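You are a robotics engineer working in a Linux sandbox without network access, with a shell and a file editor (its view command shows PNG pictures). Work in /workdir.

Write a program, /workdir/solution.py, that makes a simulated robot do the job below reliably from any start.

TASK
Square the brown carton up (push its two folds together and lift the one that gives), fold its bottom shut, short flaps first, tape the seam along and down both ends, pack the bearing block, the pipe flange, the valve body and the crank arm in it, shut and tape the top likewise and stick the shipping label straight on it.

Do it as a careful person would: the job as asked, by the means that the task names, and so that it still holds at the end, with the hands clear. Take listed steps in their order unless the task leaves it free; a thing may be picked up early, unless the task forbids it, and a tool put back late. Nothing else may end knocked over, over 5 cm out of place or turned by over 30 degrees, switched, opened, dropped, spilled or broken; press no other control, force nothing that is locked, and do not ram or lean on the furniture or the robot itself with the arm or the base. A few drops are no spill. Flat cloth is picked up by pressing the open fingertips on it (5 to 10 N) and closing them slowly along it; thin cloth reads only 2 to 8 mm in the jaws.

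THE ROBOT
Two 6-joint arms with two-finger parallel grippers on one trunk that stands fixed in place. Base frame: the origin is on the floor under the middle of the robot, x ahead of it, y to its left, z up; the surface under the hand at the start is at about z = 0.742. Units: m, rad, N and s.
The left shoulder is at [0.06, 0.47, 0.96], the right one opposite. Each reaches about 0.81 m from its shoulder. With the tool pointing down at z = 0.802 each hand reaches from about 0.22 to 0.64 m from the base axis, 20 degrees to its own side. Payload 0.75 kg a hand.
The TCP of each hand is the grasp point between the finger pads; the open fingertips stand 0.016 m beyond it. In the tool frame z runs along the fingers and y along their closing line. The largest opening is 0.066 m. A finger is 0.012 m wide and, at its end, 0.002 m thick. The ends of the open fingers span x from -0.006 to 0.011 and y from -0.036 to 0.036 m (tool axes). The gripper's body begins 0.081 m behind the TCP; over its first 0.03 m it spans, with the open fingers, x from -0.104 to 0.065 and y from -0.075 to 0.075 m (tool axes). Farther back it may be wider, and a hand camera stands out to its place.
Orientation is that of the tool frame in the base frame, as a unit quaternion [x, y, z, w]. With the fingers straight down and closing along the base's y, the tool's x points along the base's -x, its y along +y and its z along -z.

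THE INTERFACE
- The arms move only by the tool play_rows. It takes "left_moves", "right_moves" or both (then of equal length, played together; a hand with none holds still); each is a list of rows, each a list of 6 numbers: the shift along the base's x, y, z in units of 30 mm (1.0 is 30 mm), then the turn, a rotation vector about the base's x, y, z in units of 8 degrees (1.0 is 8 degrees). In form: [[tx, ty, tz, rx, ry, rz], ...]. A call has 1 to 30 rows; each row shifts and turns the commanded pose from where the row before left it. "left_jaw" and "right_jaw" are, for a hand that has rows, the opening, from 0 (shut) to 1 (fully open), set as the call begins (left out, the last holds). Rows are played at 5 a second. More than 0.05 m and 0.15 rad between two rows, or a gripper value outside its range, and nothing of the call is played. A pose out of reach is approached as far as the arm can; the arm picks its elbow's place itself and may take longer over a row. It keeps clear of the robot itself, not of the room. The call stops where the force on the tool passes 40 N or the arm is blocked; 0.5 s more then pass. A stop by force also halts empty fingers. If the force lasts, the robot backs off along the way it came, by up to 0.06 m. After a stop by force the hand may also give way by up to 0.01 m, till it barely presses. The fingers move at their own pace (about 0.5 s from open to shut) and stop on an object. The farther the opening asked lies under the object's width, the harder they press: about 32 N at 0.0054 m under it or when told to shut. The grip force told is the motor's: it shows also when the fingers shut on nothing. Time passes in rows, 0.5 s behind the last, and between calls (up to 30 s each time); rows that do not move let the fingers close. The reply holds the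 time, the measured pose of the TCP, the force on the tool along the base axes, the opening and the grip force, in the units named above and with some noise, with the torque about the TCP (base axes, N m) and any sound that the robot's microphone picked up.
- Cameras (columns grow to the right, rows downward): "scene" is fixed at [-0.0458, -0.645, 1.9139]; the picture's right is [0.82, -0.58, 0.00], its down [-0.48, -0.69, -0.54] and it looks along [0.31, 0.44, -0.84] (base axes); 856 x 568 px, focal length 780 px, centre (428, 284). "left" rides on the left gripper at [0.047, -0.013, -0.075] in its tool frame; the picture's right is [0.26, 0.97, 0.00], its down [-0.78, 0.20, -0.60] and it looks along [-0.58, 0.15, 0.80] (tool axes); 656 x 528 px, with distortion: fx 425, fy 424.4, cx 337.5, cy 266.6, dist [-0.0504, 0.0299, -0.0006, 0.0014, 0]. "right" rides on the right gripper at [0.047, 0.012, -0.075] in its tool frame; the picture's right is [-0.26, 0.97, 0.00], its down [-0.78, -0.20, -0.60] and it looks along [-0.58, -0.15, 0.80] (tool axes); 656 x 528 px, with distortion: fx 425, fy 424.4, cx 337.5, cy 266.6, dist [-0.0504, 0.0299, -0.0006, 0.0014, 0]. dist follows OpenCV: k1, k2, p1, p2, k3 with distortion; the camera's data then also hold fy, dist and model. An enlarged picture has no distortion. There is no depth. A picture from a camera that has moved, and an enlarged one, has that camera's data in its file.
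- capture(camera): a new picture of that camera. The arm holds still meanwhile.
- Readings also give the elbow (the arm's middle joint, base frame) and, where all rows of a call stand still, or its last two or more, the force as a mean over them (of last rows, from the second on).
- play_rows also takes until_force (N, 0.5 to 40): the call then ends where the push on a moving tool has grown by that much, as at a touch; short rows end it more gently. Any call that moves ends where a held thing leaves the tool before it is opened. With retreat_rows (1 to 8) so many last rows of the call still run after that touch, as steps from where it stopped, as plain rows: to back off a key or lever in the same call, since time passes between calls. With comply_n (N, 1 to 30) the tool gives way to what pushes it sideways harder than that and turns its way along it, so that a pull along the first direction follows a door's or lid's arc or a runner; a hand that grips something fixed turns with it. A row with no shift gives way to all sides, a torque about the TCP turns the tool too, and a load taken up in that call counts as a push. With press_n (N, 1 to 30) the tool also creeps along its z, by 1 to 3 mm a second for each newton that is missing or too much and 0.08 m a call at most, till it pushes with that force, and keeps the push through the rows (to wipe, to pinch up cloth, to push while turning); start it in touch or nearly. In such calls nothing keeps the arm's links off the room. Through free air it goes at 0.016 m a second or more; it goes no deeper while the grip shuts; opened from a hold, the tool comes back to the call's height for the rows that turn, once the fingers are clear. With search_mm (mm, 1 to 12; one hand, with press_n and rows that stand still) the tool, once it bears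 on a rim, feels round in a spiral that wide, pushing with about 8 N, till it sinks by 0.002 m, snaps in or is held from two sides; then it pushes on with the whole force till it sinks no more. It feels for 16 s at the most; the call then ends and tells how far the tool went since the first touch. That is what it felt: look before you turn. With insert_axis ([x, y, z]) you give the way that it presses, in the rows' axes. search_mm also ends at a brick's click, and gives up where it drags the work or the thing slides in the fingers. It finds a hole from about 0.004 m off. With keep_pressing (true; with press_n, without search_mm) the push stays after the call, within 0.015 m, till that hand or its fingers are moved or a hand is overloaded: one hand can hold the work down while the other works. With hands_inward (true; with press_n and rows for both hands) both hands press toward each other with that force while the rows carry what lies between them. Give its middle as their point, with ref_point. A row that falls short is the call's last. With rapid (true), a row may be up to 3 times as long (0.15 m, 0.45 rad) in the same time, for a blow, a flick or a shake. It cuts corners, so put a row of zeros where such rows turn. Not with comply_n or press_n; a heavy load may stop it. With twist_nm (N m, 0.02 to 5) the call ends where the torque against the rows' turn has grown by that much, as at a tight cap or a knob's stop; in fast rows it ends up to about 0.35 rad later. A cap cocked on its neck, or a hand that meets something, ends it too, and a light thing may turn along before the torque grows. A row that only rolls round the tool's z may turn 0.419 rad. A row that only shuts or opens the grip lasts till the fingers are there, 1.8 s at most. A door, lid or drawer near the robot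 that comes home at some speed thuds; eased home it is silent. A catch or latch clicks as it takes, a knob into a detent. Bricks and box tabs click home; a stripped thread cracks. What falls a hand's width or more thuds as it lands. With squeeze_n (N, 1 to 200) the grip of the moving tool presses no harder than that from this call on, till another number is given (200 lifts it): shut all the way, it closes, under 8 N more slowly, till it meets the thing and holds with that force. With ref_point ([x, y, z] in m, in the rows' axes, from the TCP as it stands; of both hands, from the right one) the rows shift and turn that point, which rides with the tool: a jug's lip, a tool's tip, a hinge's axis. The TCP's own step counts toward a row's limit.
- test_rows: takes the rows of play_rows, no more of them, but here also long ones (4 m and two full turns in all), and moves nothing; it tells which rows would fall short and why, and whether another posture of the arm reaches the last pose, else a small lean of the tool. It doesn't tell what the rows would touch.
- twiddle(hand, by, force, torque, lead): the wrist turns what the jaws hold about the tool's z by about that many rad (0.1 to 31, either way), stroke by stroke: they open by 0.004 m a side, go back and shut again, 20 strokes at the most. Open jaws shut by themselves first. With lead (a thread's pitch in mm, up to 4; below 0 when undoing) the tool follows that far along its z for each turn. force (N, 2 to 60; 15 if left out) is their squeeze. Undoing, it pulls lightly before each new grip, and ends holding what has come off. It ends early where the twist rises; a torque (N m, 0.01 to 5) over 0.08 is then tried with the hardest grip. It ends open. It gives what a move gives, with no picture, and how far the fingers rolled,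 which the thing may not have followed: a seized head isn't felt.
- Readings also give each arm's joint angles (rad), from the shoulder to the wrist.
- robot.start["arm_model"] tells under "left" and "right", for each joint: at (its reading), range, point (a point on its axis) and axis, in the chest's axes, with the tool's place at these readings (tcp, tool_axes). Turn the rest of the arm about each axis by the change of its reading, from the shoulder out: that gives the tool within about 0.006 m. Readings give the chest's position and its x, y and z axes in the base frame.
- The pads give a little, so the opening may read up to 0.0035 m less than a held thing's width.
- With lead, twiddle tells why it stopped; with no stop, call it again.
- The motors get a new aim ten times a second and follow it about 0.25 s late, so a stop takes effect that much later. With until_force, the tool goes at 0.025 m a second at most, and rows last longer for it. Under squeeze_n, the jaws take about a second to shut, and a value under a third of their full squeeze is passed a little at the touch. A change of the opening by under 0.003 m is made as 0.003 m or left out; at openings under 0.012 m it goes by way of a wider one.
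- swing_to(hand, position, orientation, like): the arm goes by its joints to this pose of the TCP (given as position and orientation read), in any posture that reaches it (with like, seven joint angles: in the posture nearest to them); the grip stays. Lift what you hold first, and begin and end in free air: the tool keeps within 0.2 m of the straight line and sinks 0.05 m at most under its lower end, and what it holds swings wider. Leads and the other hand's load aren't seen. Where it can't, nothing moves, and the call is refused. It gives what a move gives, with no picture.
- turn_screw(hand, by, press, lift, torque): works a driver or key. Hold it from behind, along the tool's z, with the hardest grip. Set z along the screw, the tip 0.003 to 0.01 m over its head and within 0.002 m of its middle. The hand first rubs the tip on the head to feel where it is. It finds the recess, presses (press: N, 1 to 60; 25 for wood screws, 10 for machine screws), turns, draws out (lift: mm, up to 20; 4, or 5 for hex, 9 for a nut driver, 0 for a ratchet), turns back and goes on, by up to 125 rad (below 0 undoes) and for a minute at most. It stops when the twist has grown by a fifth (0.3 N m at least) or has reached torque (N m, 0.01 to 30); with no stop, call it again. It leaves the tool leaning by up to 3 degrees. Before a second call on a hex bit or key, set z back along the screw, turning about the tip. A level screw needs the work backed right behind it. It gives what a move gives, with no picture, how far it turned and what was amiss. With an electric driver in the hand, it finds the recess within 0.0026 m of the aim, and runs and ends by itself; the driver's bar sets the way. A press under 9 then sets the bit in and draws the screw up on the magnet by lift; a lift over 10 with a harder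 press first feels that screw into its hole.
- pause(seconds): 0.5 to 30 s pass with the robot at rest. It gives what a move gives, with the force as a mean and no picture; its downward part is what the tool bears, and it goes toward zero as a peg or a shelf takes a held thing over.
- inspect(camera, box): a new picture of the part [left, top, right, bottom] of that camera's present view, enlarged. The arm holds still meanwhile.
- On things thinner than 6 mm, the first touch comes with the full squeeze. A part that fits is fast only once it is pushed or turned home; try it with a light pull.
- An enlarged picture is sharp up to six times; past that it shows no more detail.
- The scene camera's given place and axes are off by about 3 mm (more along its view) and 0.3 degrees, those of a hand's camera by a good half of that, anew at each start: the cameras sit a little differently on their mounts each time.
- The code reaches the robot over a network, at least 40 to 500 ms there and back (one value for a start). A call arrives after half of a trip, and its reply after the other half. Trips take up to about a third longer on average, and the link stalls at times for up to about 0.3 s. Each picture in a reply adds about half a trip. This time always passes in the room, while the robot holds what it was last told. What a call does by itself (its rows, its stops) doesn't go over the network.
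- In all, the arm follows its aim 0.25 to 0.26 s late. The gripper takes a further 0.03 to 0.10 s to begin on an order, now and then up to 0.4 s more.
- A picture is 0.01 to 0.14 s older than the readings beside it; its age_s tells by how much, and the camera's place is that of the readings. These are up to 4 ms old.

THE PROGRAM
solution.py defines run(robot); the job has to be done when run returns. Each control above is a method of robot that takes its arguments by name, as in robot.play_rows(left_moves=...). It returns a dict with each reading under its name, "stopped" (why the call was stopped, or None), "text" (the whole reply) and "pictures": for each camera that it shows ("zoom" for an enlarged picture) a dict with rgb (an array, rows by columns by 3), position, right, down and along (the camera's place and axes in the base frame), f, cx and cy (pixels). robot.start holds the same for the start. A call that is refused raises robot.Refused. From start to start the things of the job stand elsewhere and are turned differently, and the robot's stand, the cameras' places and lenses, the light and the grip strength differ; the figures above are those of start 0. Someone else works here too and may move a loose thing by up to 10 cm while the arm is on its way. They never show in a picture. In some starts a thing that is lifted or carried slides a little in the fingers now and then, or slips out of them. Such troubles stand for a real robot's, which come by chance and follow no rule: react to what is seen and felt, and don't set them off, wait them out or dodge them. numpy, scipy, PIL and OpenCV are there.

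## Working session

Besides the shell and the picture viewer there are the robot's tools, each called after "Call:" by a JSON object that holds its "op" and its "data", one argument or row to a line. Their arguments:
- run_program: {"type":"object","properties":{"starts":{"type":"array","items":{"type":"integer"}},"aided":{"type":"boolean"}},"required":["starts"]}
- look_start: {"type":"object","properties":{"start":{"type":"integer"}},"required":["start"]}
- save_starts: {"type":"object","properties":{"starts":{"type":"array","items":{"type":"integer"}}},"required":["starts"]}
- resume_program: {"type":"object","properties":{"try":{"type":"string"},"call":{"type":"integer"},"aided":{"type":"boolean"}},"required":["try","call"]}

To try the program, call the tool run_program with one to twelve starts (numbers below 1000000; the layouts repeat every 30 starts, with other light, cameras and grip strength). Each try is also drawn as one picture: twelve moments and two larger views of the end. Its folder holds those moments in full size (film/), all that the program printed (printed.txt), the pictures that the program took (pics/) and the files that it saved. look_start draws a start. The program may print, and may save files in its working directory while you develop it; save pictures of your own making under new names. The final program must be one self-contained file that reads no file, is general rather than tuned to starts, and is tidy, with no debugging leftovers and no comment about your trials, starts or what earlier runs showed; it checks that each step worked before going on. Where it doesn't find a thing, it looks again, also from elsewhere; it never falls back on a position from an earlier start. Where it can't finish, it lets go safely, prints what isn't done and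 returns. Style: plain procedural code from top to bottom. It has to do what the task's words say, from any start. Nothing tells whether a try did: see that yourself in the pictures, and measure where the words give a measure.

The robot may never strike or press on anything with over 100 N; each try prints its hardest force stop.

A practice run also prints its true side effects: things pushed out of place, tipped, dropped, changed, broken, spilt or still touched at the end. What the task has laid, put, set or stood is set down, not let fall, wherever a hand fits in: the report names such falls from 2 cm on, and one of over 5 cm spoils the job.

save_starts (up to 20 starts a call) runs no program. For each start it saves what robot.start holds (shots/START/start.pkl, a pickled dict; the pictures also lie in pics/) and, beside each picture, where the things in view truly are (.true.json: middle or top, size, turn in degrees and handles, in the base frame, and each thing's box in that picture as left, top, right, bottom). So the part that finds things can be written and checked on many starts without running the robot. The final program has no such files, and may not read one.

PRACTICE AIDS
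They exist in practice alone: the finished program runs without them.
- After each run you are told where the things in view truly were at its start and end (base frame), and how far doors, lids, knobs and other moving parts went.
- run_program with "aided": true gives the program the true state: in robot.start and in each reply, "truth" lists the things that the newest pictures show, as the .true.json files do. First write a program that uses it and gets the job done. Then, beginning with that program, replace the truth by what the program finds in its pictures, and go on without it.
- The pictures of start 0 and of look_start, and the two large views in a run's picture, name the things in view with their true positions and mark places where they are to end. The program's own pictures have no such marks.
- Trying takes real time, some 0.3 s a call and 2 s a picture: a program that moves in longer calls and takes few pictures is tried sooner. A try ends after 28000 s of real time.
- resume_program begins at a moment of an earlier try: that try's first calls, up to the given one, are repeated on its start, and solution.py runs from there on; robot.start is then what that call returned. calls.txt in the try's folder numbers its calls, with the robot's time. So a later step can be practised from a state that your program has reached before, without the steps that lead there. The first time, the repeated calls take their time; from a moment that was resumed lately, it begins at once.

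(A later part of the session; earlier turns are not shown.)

View /tmp/m.png

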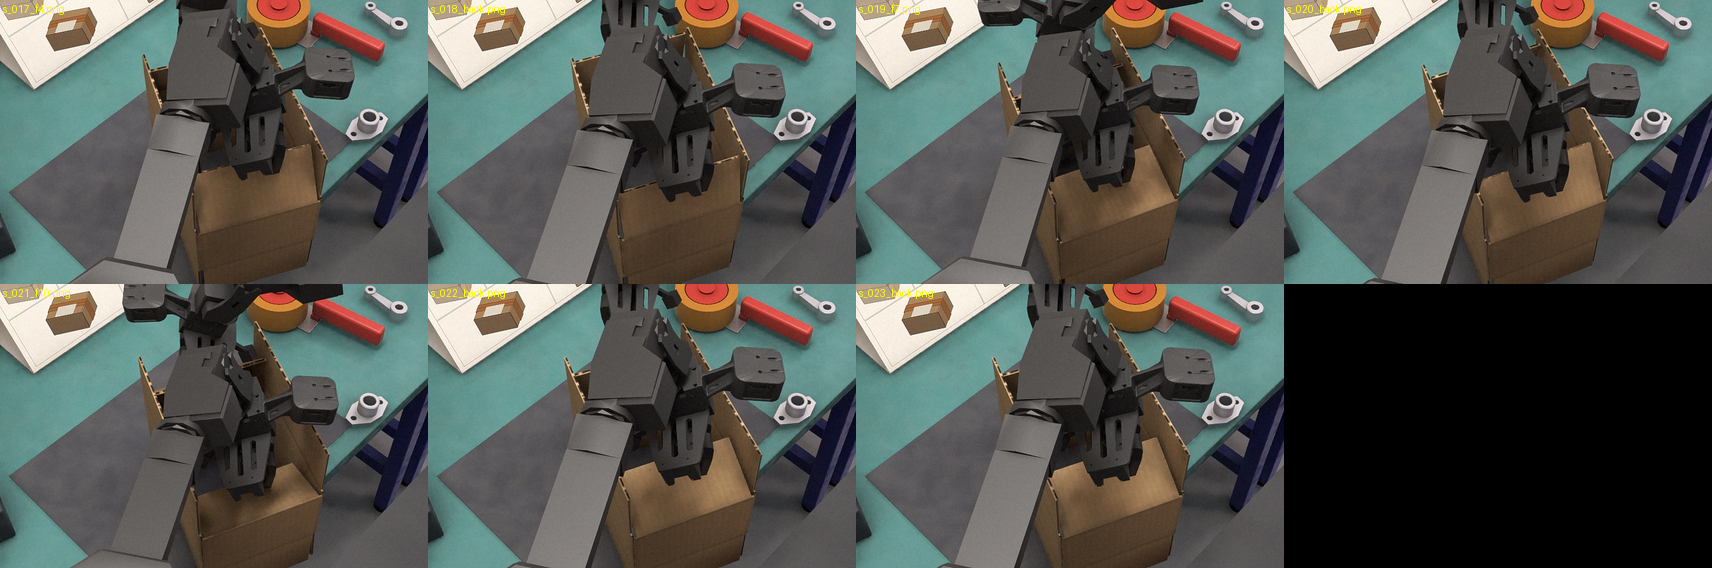

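```bash
cd /workdir; ls; wc -l src/*.py
```

```text
pics
runs
shots
solution.py
src
start0
tools
  232 src/carton.py
   64 src/dev.py
   44 src/dev0.py
   85 src/flaps.py
  126 src/geom.py
  309 src/motion.py
  178 src/square.py
   93 src/survey.py
  295 src/vision.py
 1426 total
```

```bash
cd /workdir; cat src/geom.py src/motion.py
```

```text
import numpy as np
import cv2
from scipy.spatial.transform import Rotation

HANDS = ("left", "right")
SIDE = {"left": 1.0, "right": -1.0}
EX, EY, EZ = np.eye(3)
DEG = np.pi / 180
TABLE_Z = 0.740
MAT_Z = 0.742


def vec(*a):
    return np.array(a, float)


def unit(v):
    return np.asarray(v, float) / max(np.linalg.norm(v), 1e-12)


def rot(v):
    return cv2.Rodrigues(np.asarray(v, float).reshape(3, 1))[0]


def rotvec(R):
    return Rotation.from_matrix(R).as_rotvec()


def wrap(a):
    return (a + np.pi) % (2 * np.pi) - np.pi


def pose(p=(0, 0, 0), R=None):
    T = np.eye(4)
    T[:3, 3] = p
    if R is not None:
        T[:3, :3] = R
    return T


def inv(T):
    return pose(-T[:3, :3].T @ T[:3, 3], T[:3, :3].T)


def at(T, p):
    return np.asarray(p, float) @ T[:3, :3].T + T[:3, 3]


def shifted(T, d):
    return pose(T[:3, 3] + d, T[:3, :3])


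def turned(T, v, about):
    R = rot(v)
    return pose(about + R @ (T[:3, 3] - about), R @ T[:3, :3])


def blend(A, B, s):
    return pose(A[:3, 3] + s * (B[:3, 3] - A[:3, 3]), rot(s * rotvec(B[:3, :3] @ A[:3, :3].T)) @ A[:3, :3])


def gap(A, B):
    return np.linalg.norm(A[:3, 3] - B[:3, 3]), np.linalg.norm(rotvec(B[:3, :3] @ A[:3, :3].T))


def axes(z, y):
    """Tool axes with the fingers along z and their closing line as near to y as can be."""
    z = unit(z)
    x = unit(np.cross(y, z))
    return np.column_stack([x, np.cross(z, x), z])


# ---------------------------------------------------------------- arm model

UPPER_ARM, FOREARM, HAND_LENGTH, ELBOW_OFFSET = 0.3058, 0.300, 0.1997, 0.1959
JOINT_LOW = vec(-3.054, -1.815, 0.035, -3.054, -1.833, -3.054)
JOINT_HIGH = vec(3.054, 1.222, 3.107, 3.054, 2.199, 3.054)


def shoulder(hand):
    return vec(0.06, 0.47 * SIDE[hand], 0.96)


def ry(a):
    c, s = np.cos(a), np.sin(a)
    return np.array([[c, 0, s], [0, 1, 0], [-s, 0, c]])


def rz(a):
    c, s = np.cos(a), np.sin(a)
    return np.array([[c, -s, 0], [s, c, 0], [0, 0, 1]])


def arm_chain(hand, q):
    """Tool pose, and a point and the axis of each joint, for six joint angles."""
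    s = -SIDE[hand]
    R0 = rz(s * q[0])
    base = shoulder(hand)
    elbow = base + R0 @ ry(q[1] + ELBOW_OFFSET)[:, 2] * UPPER_ARM
    R2 = R0 @ ry(q[1] + q[2])
    wrist = elbow + R2[:, 2] * FOREARM
    R3 = R2 @ rz(s * q[3])
    R5 = R3 @ ry(q[4]) @ rz(s * q[5])
    points = np.array([base, base, elbow, wrist, wrist, wrist])
    dirs = np.array([s * EZ, R0[:, 1], R0[:, 1], s * R2[:, 2], R3[:, 1], s * R5[:, 2]])
    return pose(wrist + R5[:, 2] * HAND_LENGTH, R5), points, dirs


def arm_solutions(hand, T):
    """The elbow-up joint angles for a tool pose, wrist bent down first; none where it is out of reach."""
    s = -SIDE[hand]
    w = T[:3, 3] - T[:3, 2] * HAND_LENGTH - shoulder(hand)
    r, d = np.hypot(w[0], w[1]), np.linalg.norm(w)
    if d >= UPPER_ARM + FOREARM or d < 0.05:
        return []
    bend = np.arccos((d * d - UPPER_ARM ** 2 - FOREARM ** 2) / (2 * UPPER_ARM * FOREARM))
    upper = np.arctan2(r, w[2]) - np.arctan2(FOREARM * np.sin(bend), UPPER_ARM + FOREARM * np.cos(bend))
    yaw = np.arctan2(w[1], w[0])
    M = (rz(yaw) @ ry(upper + bend)).T @ T[:3, :3]
    a, b, c = np.arctan2(M[1, 2], M[0, 2]), np.arccos(np.clip(M[2, 2], -1, 1)), np.arctan2(M[2, 1], -M[2, 0])
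    first = [s * yaw, upper - ELBOW_OFFSET, bend + ELBOW_OFFSET]
    return [vec(*first, s * a, b, s * c)]


def reach(hand, T):
    return np.linalg.norm(T[:3, 3] - T[:3, 2] * HAND_LENGTH - shoulder(hand))
from vision import *

# ---------------------------------------------------------------- moving

JAW = 0.066
TIP = vec(0.004, 0, 0.016)
STIFFNESS = vec(48, 200, 200, 70, 37, 10)
HAND_HULL = np.vstack([block((-0.002, -0.036, 0.016), (0.010, 0.036, 0.016))[::2], block((-0.040, -0.076, -0.110), (0.035, 0.076, -0.075)),
                       block((-0.110, -0.030, -0.135), (0.065, 0.030, -0.075))])
STICKING = vec(0.25, 0.70, 0.42, 0.15, 0.05, 0.22) * DEG


class Trouble(Exception):
    """A step that can't be finished."""


def note(*a):
    pass


def begin(robot):
    S = {"robot": robot, "reply": robot.start, "errors": np.zeros(len(ERRORS_SPREAD)), "errors cov": np.diag(ERRORS_SPREAD ** 2),
         "order": {}, "aim": {}, "joints": {}, "heading": {}, "push": {}, "pushing": {}, "bias": {hand: np.zeros(6) for hand in HANDS}}
    for hand in HANDS:
        resume_from_here(S, hand)
    return S


def read_pose(S, hand):
    reply = S["reply"]
    return pose(reply[hand + "_position"], Rotation.from_quat(reply[hand + "_orientation"]).as_matrix())


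def offsets(S, hand):
    return S["errors"][ERRORS_AT[hand]:ERRORS_AT[hand] + 6]


def tool(S, hand):
    """Where the tool truly is."""
    q = read_joints(S["reply"], hand)
    return arm_chain(hand, q + offsets(S, hand))[0] @ inv(arm_chain(hand, q)[0]) @ read_pose(S, hand)


def tip(S, hand):
    return at(tool(S, hand), TIP)


def tip_pose(p, R):
    return pose(p - R @ TIP, R)


def width(S, hand):
    return S["reply"][hand + "_grip_width"]


def resume_from_here(S, hand):
    S["order"][hand] = read_pose(S, hand)
    S["aim"][hand] = tool(S, hand)
    S["joints"][hand] = read_joints(S["reply"], hand) + offsets(S, hand)
    S["heading"][hand], S["bias"][hand] = np.zeros(6), np.zeros(6)
    S["push"][hand] = S["pushing"][hand] = np.zeros(3)


def joints_for(hand, T, near):
    found = [near + wrap(q - near) for q in arm_solutions(hand, T)]
    return min(found, key=lambda q: np.abs(q - near)[3:].sum()) if found else near


def ease(hand, poses):
    """How well inside its reach and its joints' ranges the arm can keep along the poses (1 is well), and its first joint angles."""
    margin = min(1.0, (0.602 - max(reach(hand, T) for T in poses)) / 0.05)
    best = (min(margin, 0.0) - 9, None)
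    for first in arm_solutions(hand, poses[0]):
        qs = [first]
        for T in poses[1:]:
            qs.append(joints_for(hand, T, qs[-1]))
        qs = np.array(qs)
        room = np.minimum(qs - JOINT_LOW, JOINT_HIGH - qs).min(0) / (vec(20, 12, 20, 35, 20, 35) * DEG)
        straight = np.abs(qs[:, 4]).min() / (25 * DEG)
        best = max(best, (min(margin, room.min(), straight) - 0.01 * np.abs(qs[:, [3, 5]]).mean(), first), key=lambda b: b[0])
    return best


def blend_push(S, hand, share):
    return S["pushing"][hand] + share * (S["push"][hand] - S["pushing"][hand])


def orders_for(S, hand, path):
    """The poses to command so that the tool truly follows the path: each joint is led by its friction."""
    q, heading, bias, orders = S["joints"][hand], S["heading"][hand], S["bias"][hand], []
    for T in path:
        q, before = joints_for(hand, T, q), q
        heading = np.clip(heading + (q - before) / (0.25 * STICKING), -1, 1)
        model, points, dirs = arm_chain(hand, q)
        push = blend_push(S, hand, (len(orders) + 1) / len(path))
        load = np.clip(np.hypot(*(points[3] - points[0])[:2]) / 0.45, 0.55, 1.05)
        led = q - offsets(S, hand) + STICKING * vec(1, load, 1, 1, 1, 1) * heading
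        order = arm_chain(hand, led + np.cross(dirs, at(T, TIP) - points) @ push / STIFFNESS)[0] @ inv(model) @ T
        orders.append((pose(order[:3, 3] + bias[:3], rot(bias[3:]) @ order[:3, :3]), q, heading))
    return orders


def follow(S, left=None, right=None, jaws=None, **options):
    """Play paths of true tool poses, one pose to a row. Returns why they were cut short, or None."""
    paths = {hand: list(path) for hand, path in zip(HANDS, (left, right)) if path is not None}
    count = max(len(path) for path in paths.values())
    paths = {hand: path + path[-1:] * (count - len(path)) for hand, path in paths.items()}
    done = 0
    while done < count:
        orders = {hand: orders_for(S, hand, path[done:done + 30]) for hand, path in paths.items()}
        rows, used = {hand: [] for hand in paths}, 0
        for k in range(min(30, count - done)):
            gaps = [gap(S["order"][hand], orders[hand][k][0]) for hand in paths]
            parts = min(30, max(1, *(int(np.ceil(max(d / 0.048, a / 0.145))) for d, a in gaps)))
            if len(rows[next(iter(paths))]) + parts > 30:
                break
            for hand in paths:
                A, (B, S["joints"][hand], S["heading"][hand]) = S["order"][hand], orders[hand][k]
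                row = np.concatenate([(B[:3, 3] - A[:3, 3]) / 0.03, rotvec(B[:3, :3] @ A[:3, :3].T) / (8 * DEG)]) / parts
                rows[hand] += [row.tolist()] * parts
                S["order"][hand], S["aim"][hand] = B, paths[hand][done + k]
            used += 1
        call = dict(options)
        for hand in paths:
            call[hand + "_moves"] = rows[hand]
            if jaws and hand in jaws and done == 0:
                call[hand + "_jaw"] = float(np.clip(jaws[hand] / JAW, 0, 1))
        S["reply"] = S["robot"].play_rows(**call)
        done += used
        S["pushing"].update({hand: S["push"][hand] for hand in paths})
        for hand in paths:
            measured = read_joints(S["reply"], hand) + offsets(S, hand)
            if np.abs(measured - S["joints"][hand]).max() > 1.0:
                note("posture differs", hand, measured / DEG, S["joints"][hand] / DEG)
                S["joints"][hand] = joints_for(hand, S["aim"][hand], measured)
        if S["reply"]["stopped"]:
            note("stopped", S["reply"]["stopped"])
            for hand in HANDS:
                resume_from_here(S, hand)
            return S["reply"]["stopped"]
    return None


def move(S, left=None, right=None, step=0.035, turn=0.14, **options):
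    """Straight lines through one pose or a list of poses for each hand; lists are walked side by side."""
    goals = {hand: [g] if isinstance(g, np.ndarray) else list(g) for hand, g in zip(HANDS, (left, right)) if g is not None}
    paths, last = {hand: [] for hand in goals}, dict(S["aim"])
    for k in range(max(len(g) for g in goals.values())):
        ahead = {hand: g[min(k, len(g) - 1)] for hand, g in goals.items()}
        count = max(1, *(int(np.ceil(max(np.divide(gap(last[hand], T), (step, turn))) - 1e-6)) for hand, T in ahead.items()))
        for hand, T in ahead.items():
            paths[hand] += [blend(last[hand], T, (i + 1) / count) for i in range(count)]
            last[hand] = T
    return follow(S, **paths, **options)


def hull(T):
    return at(T, HAND_HULL)


def hand_solids(opening):
    """The two fingers, then the rest of the hand, in the tool's frame."""
    finger = np.where(BOX_CORNERS[:, 2:] > 0, block((-0.002, 0, 0), (0.010, 0.003, 0.016)), block((-0.032, 0, -0.045), (0.028, 0.024, 0)))
    side = [finger + (0, opening / 2, 0), block((-0.032, opening / 2, -0.081), (0.028, opening / 2 + 0.028, -0.045))]
    return np.array([part * vec(1, s, 1) for part in side for s in (1, -1)] + [
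        block((-0.040, -0.076, -0.111), (0.035, 0.076, -0.079)), block((0.030, -0.030, -0.095), (0.066, 0.030, -0.062)),
        block((-0.112, -0.030, -0.137), (-0.040, 0.030, -0.086)), block((-0.036, -0.036, -0.230), (0.036, 0.036, -0.111))])


def clearance(ours, theirs):
    """The least distance between two sets of blocks, a little short if anything; negative where they overlap."""
    edges = np.vstack([(s[:, [1, 2, 4]] - s[:, :1]).reshape(-1, 3) for s in (ours, theirs)])
    edges /= np.linalg.norm(edges, axis=1, keepdims=True) * np.where(edges @ (0.9, 0.3, 0.1) < 0, -1, 1)[:, None]
    edges = edges[np.unique(np.round(edges, 1) @ (441, 21, 1), return_index=True)[1]]
    i, j = np.triu_indices(len(edges), 1)
    ways = np.vstack([edges, np.cross(edges[i], edges[j]), edges[i] + edges[j], edges[i] - edges[j]])
    ways /= np.maximum(np.linalg.norm(ways, axis=1, keepdims=True), 1e-9)
    a, b = ours @ ways.T, theirs @ ways.T
    return np.maximum(a.min(1)[:, None] - b.max(1)[None], b.min(1)[None] - a.max(1)[:, None]).max(2).min()


def best_of(options, *ratings):
    """The option whose worst rating is the best, and that rating; the cheaper ratings come first, ties go to the earlier option."""
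    best = (None, -np.inf)
    for option in options:
        score = 1.0
        for rating in ratings:
            score = min(score, rating(option))
            if score <= best[1]:
                break
        else:
            best = (option, score)
            if score >= 0.95:
                break
    return best


def free_path(S, hand, T, q, floor):
    """From the aim to T with the joints at q: the wrist goes straight, or over a hump to keep the hand above the floor."""
    q0 = S["joints"][hand]
    q = min(arm_solutions(hand, T) or [q0], key=lambda a: np.abs(a - q0)[3:].sum() + 3 * abs(a[3])) if q is None else q
    a, b = (P[:3, 3] - HAND_LENGTH * P[:3, 2] for P in (S["aim"][hand], T))
    count = int(np.ceil(max(np.linalg.norm(b - a) / 0.035 + abs(q - q0)[3:5].sum() / 0.25, abs(q - q0)[3:].sum() / 0.13, 2)))
    lowest = min(hull(S["aim"][hand])[:, 2].min(), hull(T)[:, 2].min(), floor)
    path = []
    for s in np.arange(1, count) / count:
        wrist, P = a + s * (b - a), None
        for _ in range(2):
            if P is not None:
                wrist = wrist + EZ * max(0.0, min(floor, lowest + 0.5 * min(s, 1 - s)) - hull(P)[:, 2].min())
            out = wrist - shoulder(hand)
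            wrist = shoulder(hand) + unit(out) * min(np.linalg.norm(out), 0.60)
            arm = arm_solutions(hand, pose(wrist + HAND_LENGTH * EZ))[0]
            P = arm_chain(hand, np.concatenate([arm[:3], (q0 + s * (q - q0))[3:]]))[0]
        path.append(P)
    return path + [T]


def travel(S, left=None, right=None, floor=0.86, **options):
    """Through free air to the first of the poses that each hand is to take, in the posture that suits them all."""
    paths = {}
    for hand, goal in zip(HANDS, (left, right)):
        if goal is not None:
            poses = [goal] if isinstance(goal, np.ndarray) else goal
            paths[hand] = free_path(S, hand, poses[0], ease(hand, poses)[1], floor)
    return follow(S, **paths, **options)


def go(S, hand, goal, jaw=None, **options):
    return move(S, **{hand: goal}, jaws=None if jaw is None else {hand: jaw}, **options)


def set_jaw(S, hand, opening, rows=3, **options):
    follow(S, **{hand: [S["aim"][hand]] * rows}, jaws={hand: opening}, **options)
    return width(S, hand)


def lag(S, hand):
    """How far the tool is from its aim: shift and turn."""
    A, T = S["aim"][hand], tool(S, hand)
    return np.concatenate([A[:3, 3] - T[:3, 3], rotvec(A[:3, :3] @ T[:3, :3].T)])


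def settle(S, *hands, within=0.002, tries=3):
    """In free air, take out what the soft joints leave between the aim and the tool."""
    for _ in range(tries):
        off = [hand for hand in hands if np.linalg.norm(lag(S, hand)[:3]) > within or np.linalg.norm(lag(S, hand)[3:]) > 0.03]
        if not off:
            return
        for hand in off:
            miss = joints_for(hand, tool(S, hand), S["joints"][hand]) - S["joints"][hand]
            S["heading"][hand] = np.clip(S["heading"][hand] - miss / (0.25 * STICKING) * (np.abs(miss) > 0.12 * DEG), -1, 1)
            limit = np.repeat([0.02, 0.08], 3)
            S["bias"][hand] = np.clip(S["bias"][hand] + 0.8 * lag(S, hand), -limit, limit)
        follow(S, **{hand: [S["aim"][hand]] for hand in off})


def feel(S, hand, way, limit, step=0.002, behind=0.0035):
    """Creep along a way till the tool stays behind its aim. Returns whether it met something."""
    start, before = S["aim"][hand], lag(S, hand)[:3] @ way
    for distance in np.arange(step, limit + step / 2, step):
        if follow(S, **{hand: [shifted(start, distance * way)]}) or lag(S, hand)[:3] @ way - before > behind:
            return True
    return False


def strongest_push(S, hand, way):
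    """The most that the soft joints give along a way before the arm counts as blocked."""
    model, points, dirs = arm_chain(hand, S["joints"][hand])
    J = np.cross(dirs, model[:3, 3] - points)
    return 0.056 / np.linalg.norm(J.T @ (J @ way / STIFFNESS))


def rest(S, seconds=0.5):
    S["reply"] = S["robot"].pause(seconds=seconds)


def look(S, camera):
    return make_view(S, camera, S["robot"].capture(camera=camera)["pictures"][camera], S["reply"])


def look_closely(S, points):
    """An enlarged picture of the scene camera round these points."""
    picture = S["scene"]
    h, w = picture["rgb"].shape[:2]
    uv = project(picture, points)
    size = min(max(np.ptp(uv[:, 0]) / w, np.ptp(uv[:, 1]) / h, 1 / 6) * vec(w, h), vec(w, h), key=lambda s: s[0])
    corner = np.clip((uv.min(0) + uv.max(0) - size) / 2, 0, vec(w, h) - size)
    box = [int(round(v)) for v in (*corner, *(corner + size))]
    return make_view(S, "scene", S["robot"].inspect(camera="scene", box=box)["pictures"]["zoom"], S["reply"])


def leaning(tilt, towards, closing):
    """Tool axes with the fingers down, leant by tilt so that they point towards a bearing, closing along another."""
    z = vec(np.sin(tilt) * np.cos(towards), np.sin(tilt) * np.sin(towards), -np.cos(tilt))
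    lean = rot(unit(np.cross(-EZ, z)) * abs(tilt))
    return lean @ axes(-EZ, vec(np.cos(closing), np.sin(closing), 0))


def parked(hand):
    return pose((0.27, 0.40 * SIDE[hand], 1.0), axes(-EZ, EY))


def peek(*a, **k):
    pass


def show_fit(*a, **k):
    pass
```

```bash
cd /workdir; cat src/vision.py
```

```text
from geom import *

# ---------------------------------------------------------------- pictures

# The calibration: shift and turn of the scene camera, then for each arm six joint offsets and its camera's shift and turn.
ERRORS_AT = {"left": 6, "right": 18}
ARM_SPREAD = np.concatenate([vec(0.8, 0.5, 0.6, 2.5, 2.0, 2.5) * DEG, np.full(3, 0.002), np.full(3, 0.2 * DEG)])
ERRORS_SPREAD = np.concatenate([np.full(3, 0.004), np.full(3, 0.3 * DEG), ARM_SPREAD, ARM_SPREAD])
BOX_CORNERS = np.array([[i, j, k] for i in (0, 1) for j in (0, 1) for k in (0, 1)], float)
BOX_EDGES = [(a, a + b) for a in range(8) for b in (1, 2, 4) if not a & b]


def block(low, high):
    return np.asarray(low, float) + BOX_CORNERS * (np.asarray(high, float) - low)


def make_view(S, camera, picture, reply):
    """A picture without distortion, with its camera's true pose and a mask of what the robot hides."""
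    rgb = picture["rgb"]
    f, cx, cy = float(picture["f"]), float(picture["cx"]), float(picture["cy"])
    if "dist" in picture:
        K = np.array([[f, 0, cx], [0, picture["fy"], cy], [0, 0, 1]])
        rgb = cv2.undistort(rgb, K, np.asarray(picture["dist"], float), None,
                            np.array([[f, 0, cx], [0, f, cy], [0, 0, 1]]))
    u, _, vt = np.linalg.svd(np.column_stack([picture["right"], picture["down"], picture["along"]]))
    soft = cv2.GaussianBlur(rgb.astype(np.float32), (0, 0), 0.7)
    log = np.log(soft + 6)
    view = {"camera": camera, "rgb": rgb, "soft": soft, "f": f, "c": vec(cx, cy), "read": pose(picture["position"], u @ vt),
            "red": log[..., 0] - log[..., 1], "blue": log[..., 2] - log[..., 1], "light": log[..., 1],
            "jitter": np.repeat([0.0005, 0.0008] if camera == "scene" else [0.001, 0.004], 3)}
    if camera != "scene":
        view["joints"] = read_joints(reply, camera)
    view["T"] = camera_pose(view, S["errors"])[0]
    hidden = np.zeros(rgb.shape[:2], np.uint8)
    for hand in HANDS:
        k = ERRORS_AT[hand]
        solids = robot_solids(hand, read_joints(reply, hand) + S["errors"][k:k + 6], reply[hand + "_grip_width"])
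        for solid in solids[:2] if hand == camera else solids:
            paint(hidden, view, solid)
    view["hidden"] = cv2.dilate(hidden, np.ones((9, 9), np.uint8))
    return view


def read_joints(reply, hand):
    return np.delete(np.array(reply[hand + "_joint angles"], float), 2)


def project(view, points, T=None):
    T = view["T"] if T is None else T
    q = (np.asarray(points, float) - T[:3, 3]) @ T[:3, :3]
    return q[..., :2] / np.maximum(q[..., 2:], 0.005) * view["f"] + view["c"]


def back_project(view, pixels, z):
    rays = np.concatenate([(np.asarray(pixels, float) - view["c"]) / view["f"], np.ones(np.shape(pixels)[:-1] + (1,))], -1)
    rays = rays @ view["T"][:3, :3].T
    return view["T"][:3, 3] + rays * ((z - view["T"][2, 3]) / rays[..., 2:])


def paint(mask, view, points, T=None, value=1):
    """Fill the outline of a convex solid, cut off just in front of the camera."""
    T = view["T"] if T is None else T
    depth = (points - T[:3, 3]) @ T[:3, 2] - 0.012
    if depth.max() <= 0:
        return
    if depth.min() < 0:
        a, b, da, db = points[depth > 0], points[depth <= 0], depth[depth > 0], depth[depth <= 0]
        share = (da[:, None] / (da[:, None] - db[None]))[..., None]
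        points = np.vstack([a, (a[:, None] + share * (b[None] - a[:, None])).reshape(-1, 3)])
    uv = np.clip(project(view, points, T), -30000, 30000)
    cv2.fillConvexPoly(mask, cv2.convexHull(np.round(uv * 8).astype(np.int32)), value, cv2.LINE_8, 3)


def sample(image, uv):
    uv = np.asarray(uv, np.float32)
    flat = uv.reshape(-1, 1, 2)
    parts = [cv2.remap(image, flat[i:i + 30000], None, cv2.INTER_LINEAR, borderMode=cv2.BORDER_REPLICATE)
             for i in range(0, len(flat), 30000)]
    return np.concatenate(parts).reshape(uv.shape[:-1] + image.shape[2:])


def ramp(x, low, high):
    return np.clip((x - low) / (high - low), 0, 1).astype(np.float32)


def colour(view, name):
    if name not in view:
        r, b = view["red"], view["blue"]
        if name == "card":
            view[name] = ramp(r - b, 0.18, 0.42) * ramp(r, 0.0, 0.1)
        elif name == "not bench":
            view[name] = ramp(r, -0.32, -0.12)
    return view[name]


def finger_solids(width):
    solids = []
    for s in (1, -1):
        tip = block((-0.002, -0.001, 0.017), (0.011, 0.004, 0.017))[::2]
        root = block((-0.020, -0.001, -0.060), (0.028, 0.028, -0.060))[::2]
        solids.append((np.vstack([tip, root]) + vec(0, width / 2, 0)) * vec(1, s, 1))
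    return solids


def outline_samples(view, T, solids, spacing):
    """Points on the outline of a set of blocks: corner numbers, the share between them and the outward normal."""
    h, w = view["hidden"].shape
    mask = np.zeros((h, w), np.uint8)
    for solid in solids:
        paint(mask, view, solid, T)
    corners = solids.reshape(-1, 3)
    ahead = (corners - T[:3, 3]) @ T[:3, 2] > 0.02
    uv = project(view, corners, T)
    found = []
    for k in range(len(solids)):
        own = uv[8 * k:8 * k + 8]
        for a, b in BOX_EDGES:
            d = own[b] - own[a]
            length = np.hypot(*d)
            if length < spacing or not (ahead[8 * k + a] and ahead[8 * k + b]):
                continue
            n = vec(d[1], -d[0]) / length
            off = ((own - own[a]) @ n)[ahead[8 * k:8 * k + 8]]
            if off.max() > 1e-3:
                if off.min() < -1e-3:
                    continue
                n = -n
            count = min(int(length / spacing), 200)
            share = (np.arange(count) + 0.5) / count
            found.append(np.column_stack([np.full(count, 8 * k + a), np.full(count, 8 * k + b), share, np.tile(n, (count, 1))]))
    if not found:
        return np.zeros((0, 5))
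    s = np.vstack(found)
    p = project(view, edge_points(corners, s), T)
    keep = (p[:, 0] > 4) & (p[:, 0] < w - 5) & (p[:, 1] > 4) & (p[:, 1] < h - 5)
    s, p = s[keep], p[keep]
    keep = np.ones(len(s), bool)
    for step in (1.8, 3.5):
        q = np.round(p + step * s[:, 3:]).astype(int)
        keep &= mask[q[:, 1], q[:, 0]] == 0
    q = np.round(p).astype(int)
    return s[keep & (view["hidden"][q[:, 1], q[:, 0]] == 0)]


def edge_points(corners, s):
    a, b = corners[s[:, 0].astype(int)], corners[s[:, 1].astype(int)]
    return a + s[:, 2:3] * (b - a)


def find_edges(view, name, p, n, span):
    """Along each normal, the offset of the nearest clear step from the colour to anything else, and its strength."""
    steps = np.arange(-int(span) - 3, int(span) + 3.01, 1.0)
    line = p[:, None] + steps[None, :, None] * n[:, None]
    score = sample(colour(view, name), line)
    hidden = sample(view["hidden"].astype(np.float32), line)
    fall = (score[:, :-6] + score[:, 1:-5] + score[:, 2:-4] - score[:, 4:-2] - score[:, 5:-1] - score[:, 6:]) / 3
    fall *= (hidden[:, :-6] + hidden[:, 6:]) < 0.01
    best = np.argmax(fall * (1 - 0.35 * np.abs(steps[3:-3]) / span), 1)
    strength = fall[np.arange(len(p)), best]
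    offset = steps[3:-3][best]
    fine = np.arange(-3, 3.01, 0.5)
    rgb = sample(view["soft"], p[:, None] + (offset[:, None] + fine)[..., None] * n[:, None])
    slope = np.linalg.norm(rgb[:, 2:] - rgb[:, :-2], axis=2) ** 3 + 1e-6
    return offset + (slope @ fine[1:-1]) / slope.sum(1), strength


def camera_pose(view, errors):
    """Where the camera truly is, and how each calibration number shifts and turns it."""
    J = np.zeros((6, len(errors)))
    if view["camera"] == "scene":
        J[:, :6] = np.eye(6)
        T = view["read"]
        return pose(T[:3, 3] + errors[:3], rot(errors[3:6]) @ T[:3, :3]), J
    hand, k = view["camera"], ERRORS_AT[view["camera"]]
    tool, points, dirs = arm_chain(hand, view["joints"] + errors[k:k + 6])
    mount = inv(arm_chain(hand, view["joints"])[0]) @ view["read"]
    T = tool @ pose(mount[:3, 3] + errors[k + 6:k + 9], rot(errors[k + 9:k + 12]) @ mount[:3, :3])
    J[:3, k:k + 6] = np.cross(dirs, T[:3, 3] - points).T
    J[3:, k:k + 6] = dirs.T
    J[:3, k + 6:k + 9] = J[3:, k + 9:k + 12] = tool[:3, :3]
    return T, J


def fit_outlines(S, model, start, sigma, views, spans=(24, 14, 8, 5, 4), spacing=6, learn=False):
    """Fit the numbers of a model to the outlines seen in the views; model(x) is a list of (colour, blocks).

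    Returns the numbers, their spread and, for each view, the count of outline points and of those that agree
    with the picture. With learn, the calibration is fitted along with the model and kept."""
    start, sigma = np.asarray(start, float), np.asarray(sigma, float)
    n, m = len(start), len(S["errors"]) if learn else 0
    centre = np.concatenate([start, S["errors"][:m], np.zeros(6 * len(views))])
    prior = np.diag(np.concatenate([sigma, np.ones(m)] + [v["jitter"] for v in views]) ** -2.0)
    prior[n:n + m, n:n + m] = np.linalg.inv(S["errors cov"])[:m, :m]
    z, H, counts = centre.copy(), prior, np.zeros((len(views), 2), int)
    for span in spans:
        groups = model(z[:n])
        nudged = [model(z[:n] + 1e-3 * sigma * e) for e in np.eye(n)]
        rows, misses, trusts, owners = [], [], [], []
        for i, view in enumerate(views):
            T, chain = camera_pose(view, z[n:n + m] if learn else S["errors"])
            own = slice(n + m + 6 * i, n + m + 6 * i + 6)
            T = view["T"] = pose(T[:3, 3] + z[own][:3], rot(z[own][3:]) @ T[:3, :3])
            for g, (name, solids) in enumerate(groups):
                s = outline_samples(view, T, solids, spacing)
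                if not len(s):
                    continue
                X = edge_points(solids.reshape(-1, 3), s)
                p, normal = project(view, X), s[:, 3:]
                offset, strength = find_edges(view, name, p, normal, span * max(1.0, view["f"] / 1100))
                depth = (X - T[:3, 3]) @ T[:3, 2]
                slope = np.column_stack([normal * view["f"], -np.sum(normal * (p - view["c"]), 1)]) / depth[:, None] @ T[:3, :3].T
                J = np.zeros((len(s), len(z)))
                for k in range(n):
                    J[:, k] = np.sum(slope * (edge_points(nudged[k][g][1].reshape(-1, 3), s) - X), 1) / (1e-3 * sigma[k])
                J[:, own] = -np.hstack([slope, np.cross(X - T[:3, 3], slope)])
                J[:, n:n + m] = J[:, own] @ chain[:, :m]
                coarse = max(1.0, view["f"] / 1100)
                rows.append(J / coarse)
                misses.append(-offset / coarse)
                trusts.append(ramp(strength, 0.2, 0.5))
                owners.append(np.full(len(s), i))
        if not rows:
            break
        J, r, trust, owner = np.vstack(rows), np.concatenate(misses), np.concatenate(trusts), np.concatenate(owners)
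        step = np.zeros(len(z))
        for scale in np.maximum(span / vec(1.5, 2.5, 3.5, 4.5), 0.8):
            weight = trust / (1 + ((r + J @ step) / scale) ** 2) ** 2 / (4 * scale ** 2)
            H = J.T @ (weight[:, None] * J) + prior
            step = -np.linalg.solve(H, J.T @ (weight * r) + prior @ (z - centre))
        z = z + step
        good = (np.abs(r + J @ step) < 2.0) & (trust > 0.3)
        counts = np.array([[np.sum(owner == i), np.sum(good[owner == i])] for i in range(len(views))])
    cov = np.linalg.inv(H)
    if learn:
        S["errors"], S["errors cov"] = z[n:n + m], cov[n:n + m, n:n + m]
    return z[:n], np.sqrt(np.diag(cov)[:n]), counts


def ground_map(view, image, z, xs, ys):
    """An image of the view laid on the level z, and where that level is seen."""
    X, Y = np.meshgrid(xs, ys, indexing="ij")
    points = np.stack([X, Y, np.full_like(X, z)], -1)
    uv = project(view, points).astype(np.float32)
    seen = cv2.remap(1 - view["hidden"], uv, None, cv2.INTER_NEAREST) > 0
    seen &= (points - view["T"][:3, 3]) @ view["T"][:3, 2] > 0.03
    return cv2.remap(image, uv, None, cv2.INTER_LINEAR), seen


def robot_solids(hand, q, width):
    """Rough blocks round an arm, for telling which parts of a picture it hides."""
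    tool, points, dirs = arm_chain(hand, q)
    solids = [at(tool, s) for s in finger_solids(width)]
    solids.append(at(tool, block((-0.045, -0.078, -0.125), (0.045, 0.078, -0.058))))
    solids.append(at(tool, block((-0.125, -0.030, -0.150), (0.070, 0.035, -0.060))))
    solids.append(at(tool, block((-0.050, -0.045, -0.230), (0.045, 0.045, -0.110))))
    for a, b in ((points[1], points[2]), (points[2], points[3])):
        solids.append(at(pose(a, axes(b - a, dirs[1])), block((-0.06, -0.05, -0.04), (0.045, 0.05, np.linalg.norm(b - a) + 0.02))))
    solids.append(shoulder(hand) + block((-0.10, -0.10, -0.13), (0.10, 0.10, 0.03)))
    return solids


# ---------------------------------------------------------------- the carton

LENGTH, WIDTH, BOARD, FLAP = 0.220, 0.150, 0.0035, 0.0764
HALF_LONG, HALF_SHORT = 0.0506, 0.0468
WALLS = ("front", "right", "back", "left")


def wall_frames(fold):
    """Frames on the walls' inner faces: x along the wall, y towards the top flaps, z into the carton.

    The carton's own frame lies in the middle of the front wall's inner face."""
    frames, T = {}, pose((-LENGTH / 2, 0, 0))
    for k, wall in enumerate(WALLS):
        size = WIDTH if k % 2 else LENGTH
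        frames[wall] = T @ pose((size / 2, 0, 0))
        T = T @ pose((size, 0, 0), ry(-(np.pi - fold if k % 2 else fold)))
    return frames


def flap_frame(frames, wall, end, angle):
    """Frame on a flap's crease, with end * y running out to its tip; end is -1 for the bottom, 1 for the top."""
    half = HALF_SHORT if wall in ("left", "right") else HALF_LONG
    return frames[wall] @ pose((0, end * half, -BOARD / 2), rot(EX * end * angle))


def carton_solids(T, fold, flaps):
    frames, solids = wall_frames(fold), []
    for k, wall in enumerate(WALLS):
        size, half = (WIDTH / 2, HALF_SHORT) if k % 2 else (LENGTH / 2, HALF_LONG)
        solids.append(at(T @ frames[wall], block((-size, -half, -BOARD), (size, half, 0))))
        for end in (-1, 1):
            solids.append(at(T @ flap_frame(frames, wall, end, flaps.get((wall, end), 0.0)),
                             block((-size + 0.0025, 0, -BOARD / 2), (size - 0.0025, end * FLAP, BOARD / 2))))
    return np.array(solids)
```

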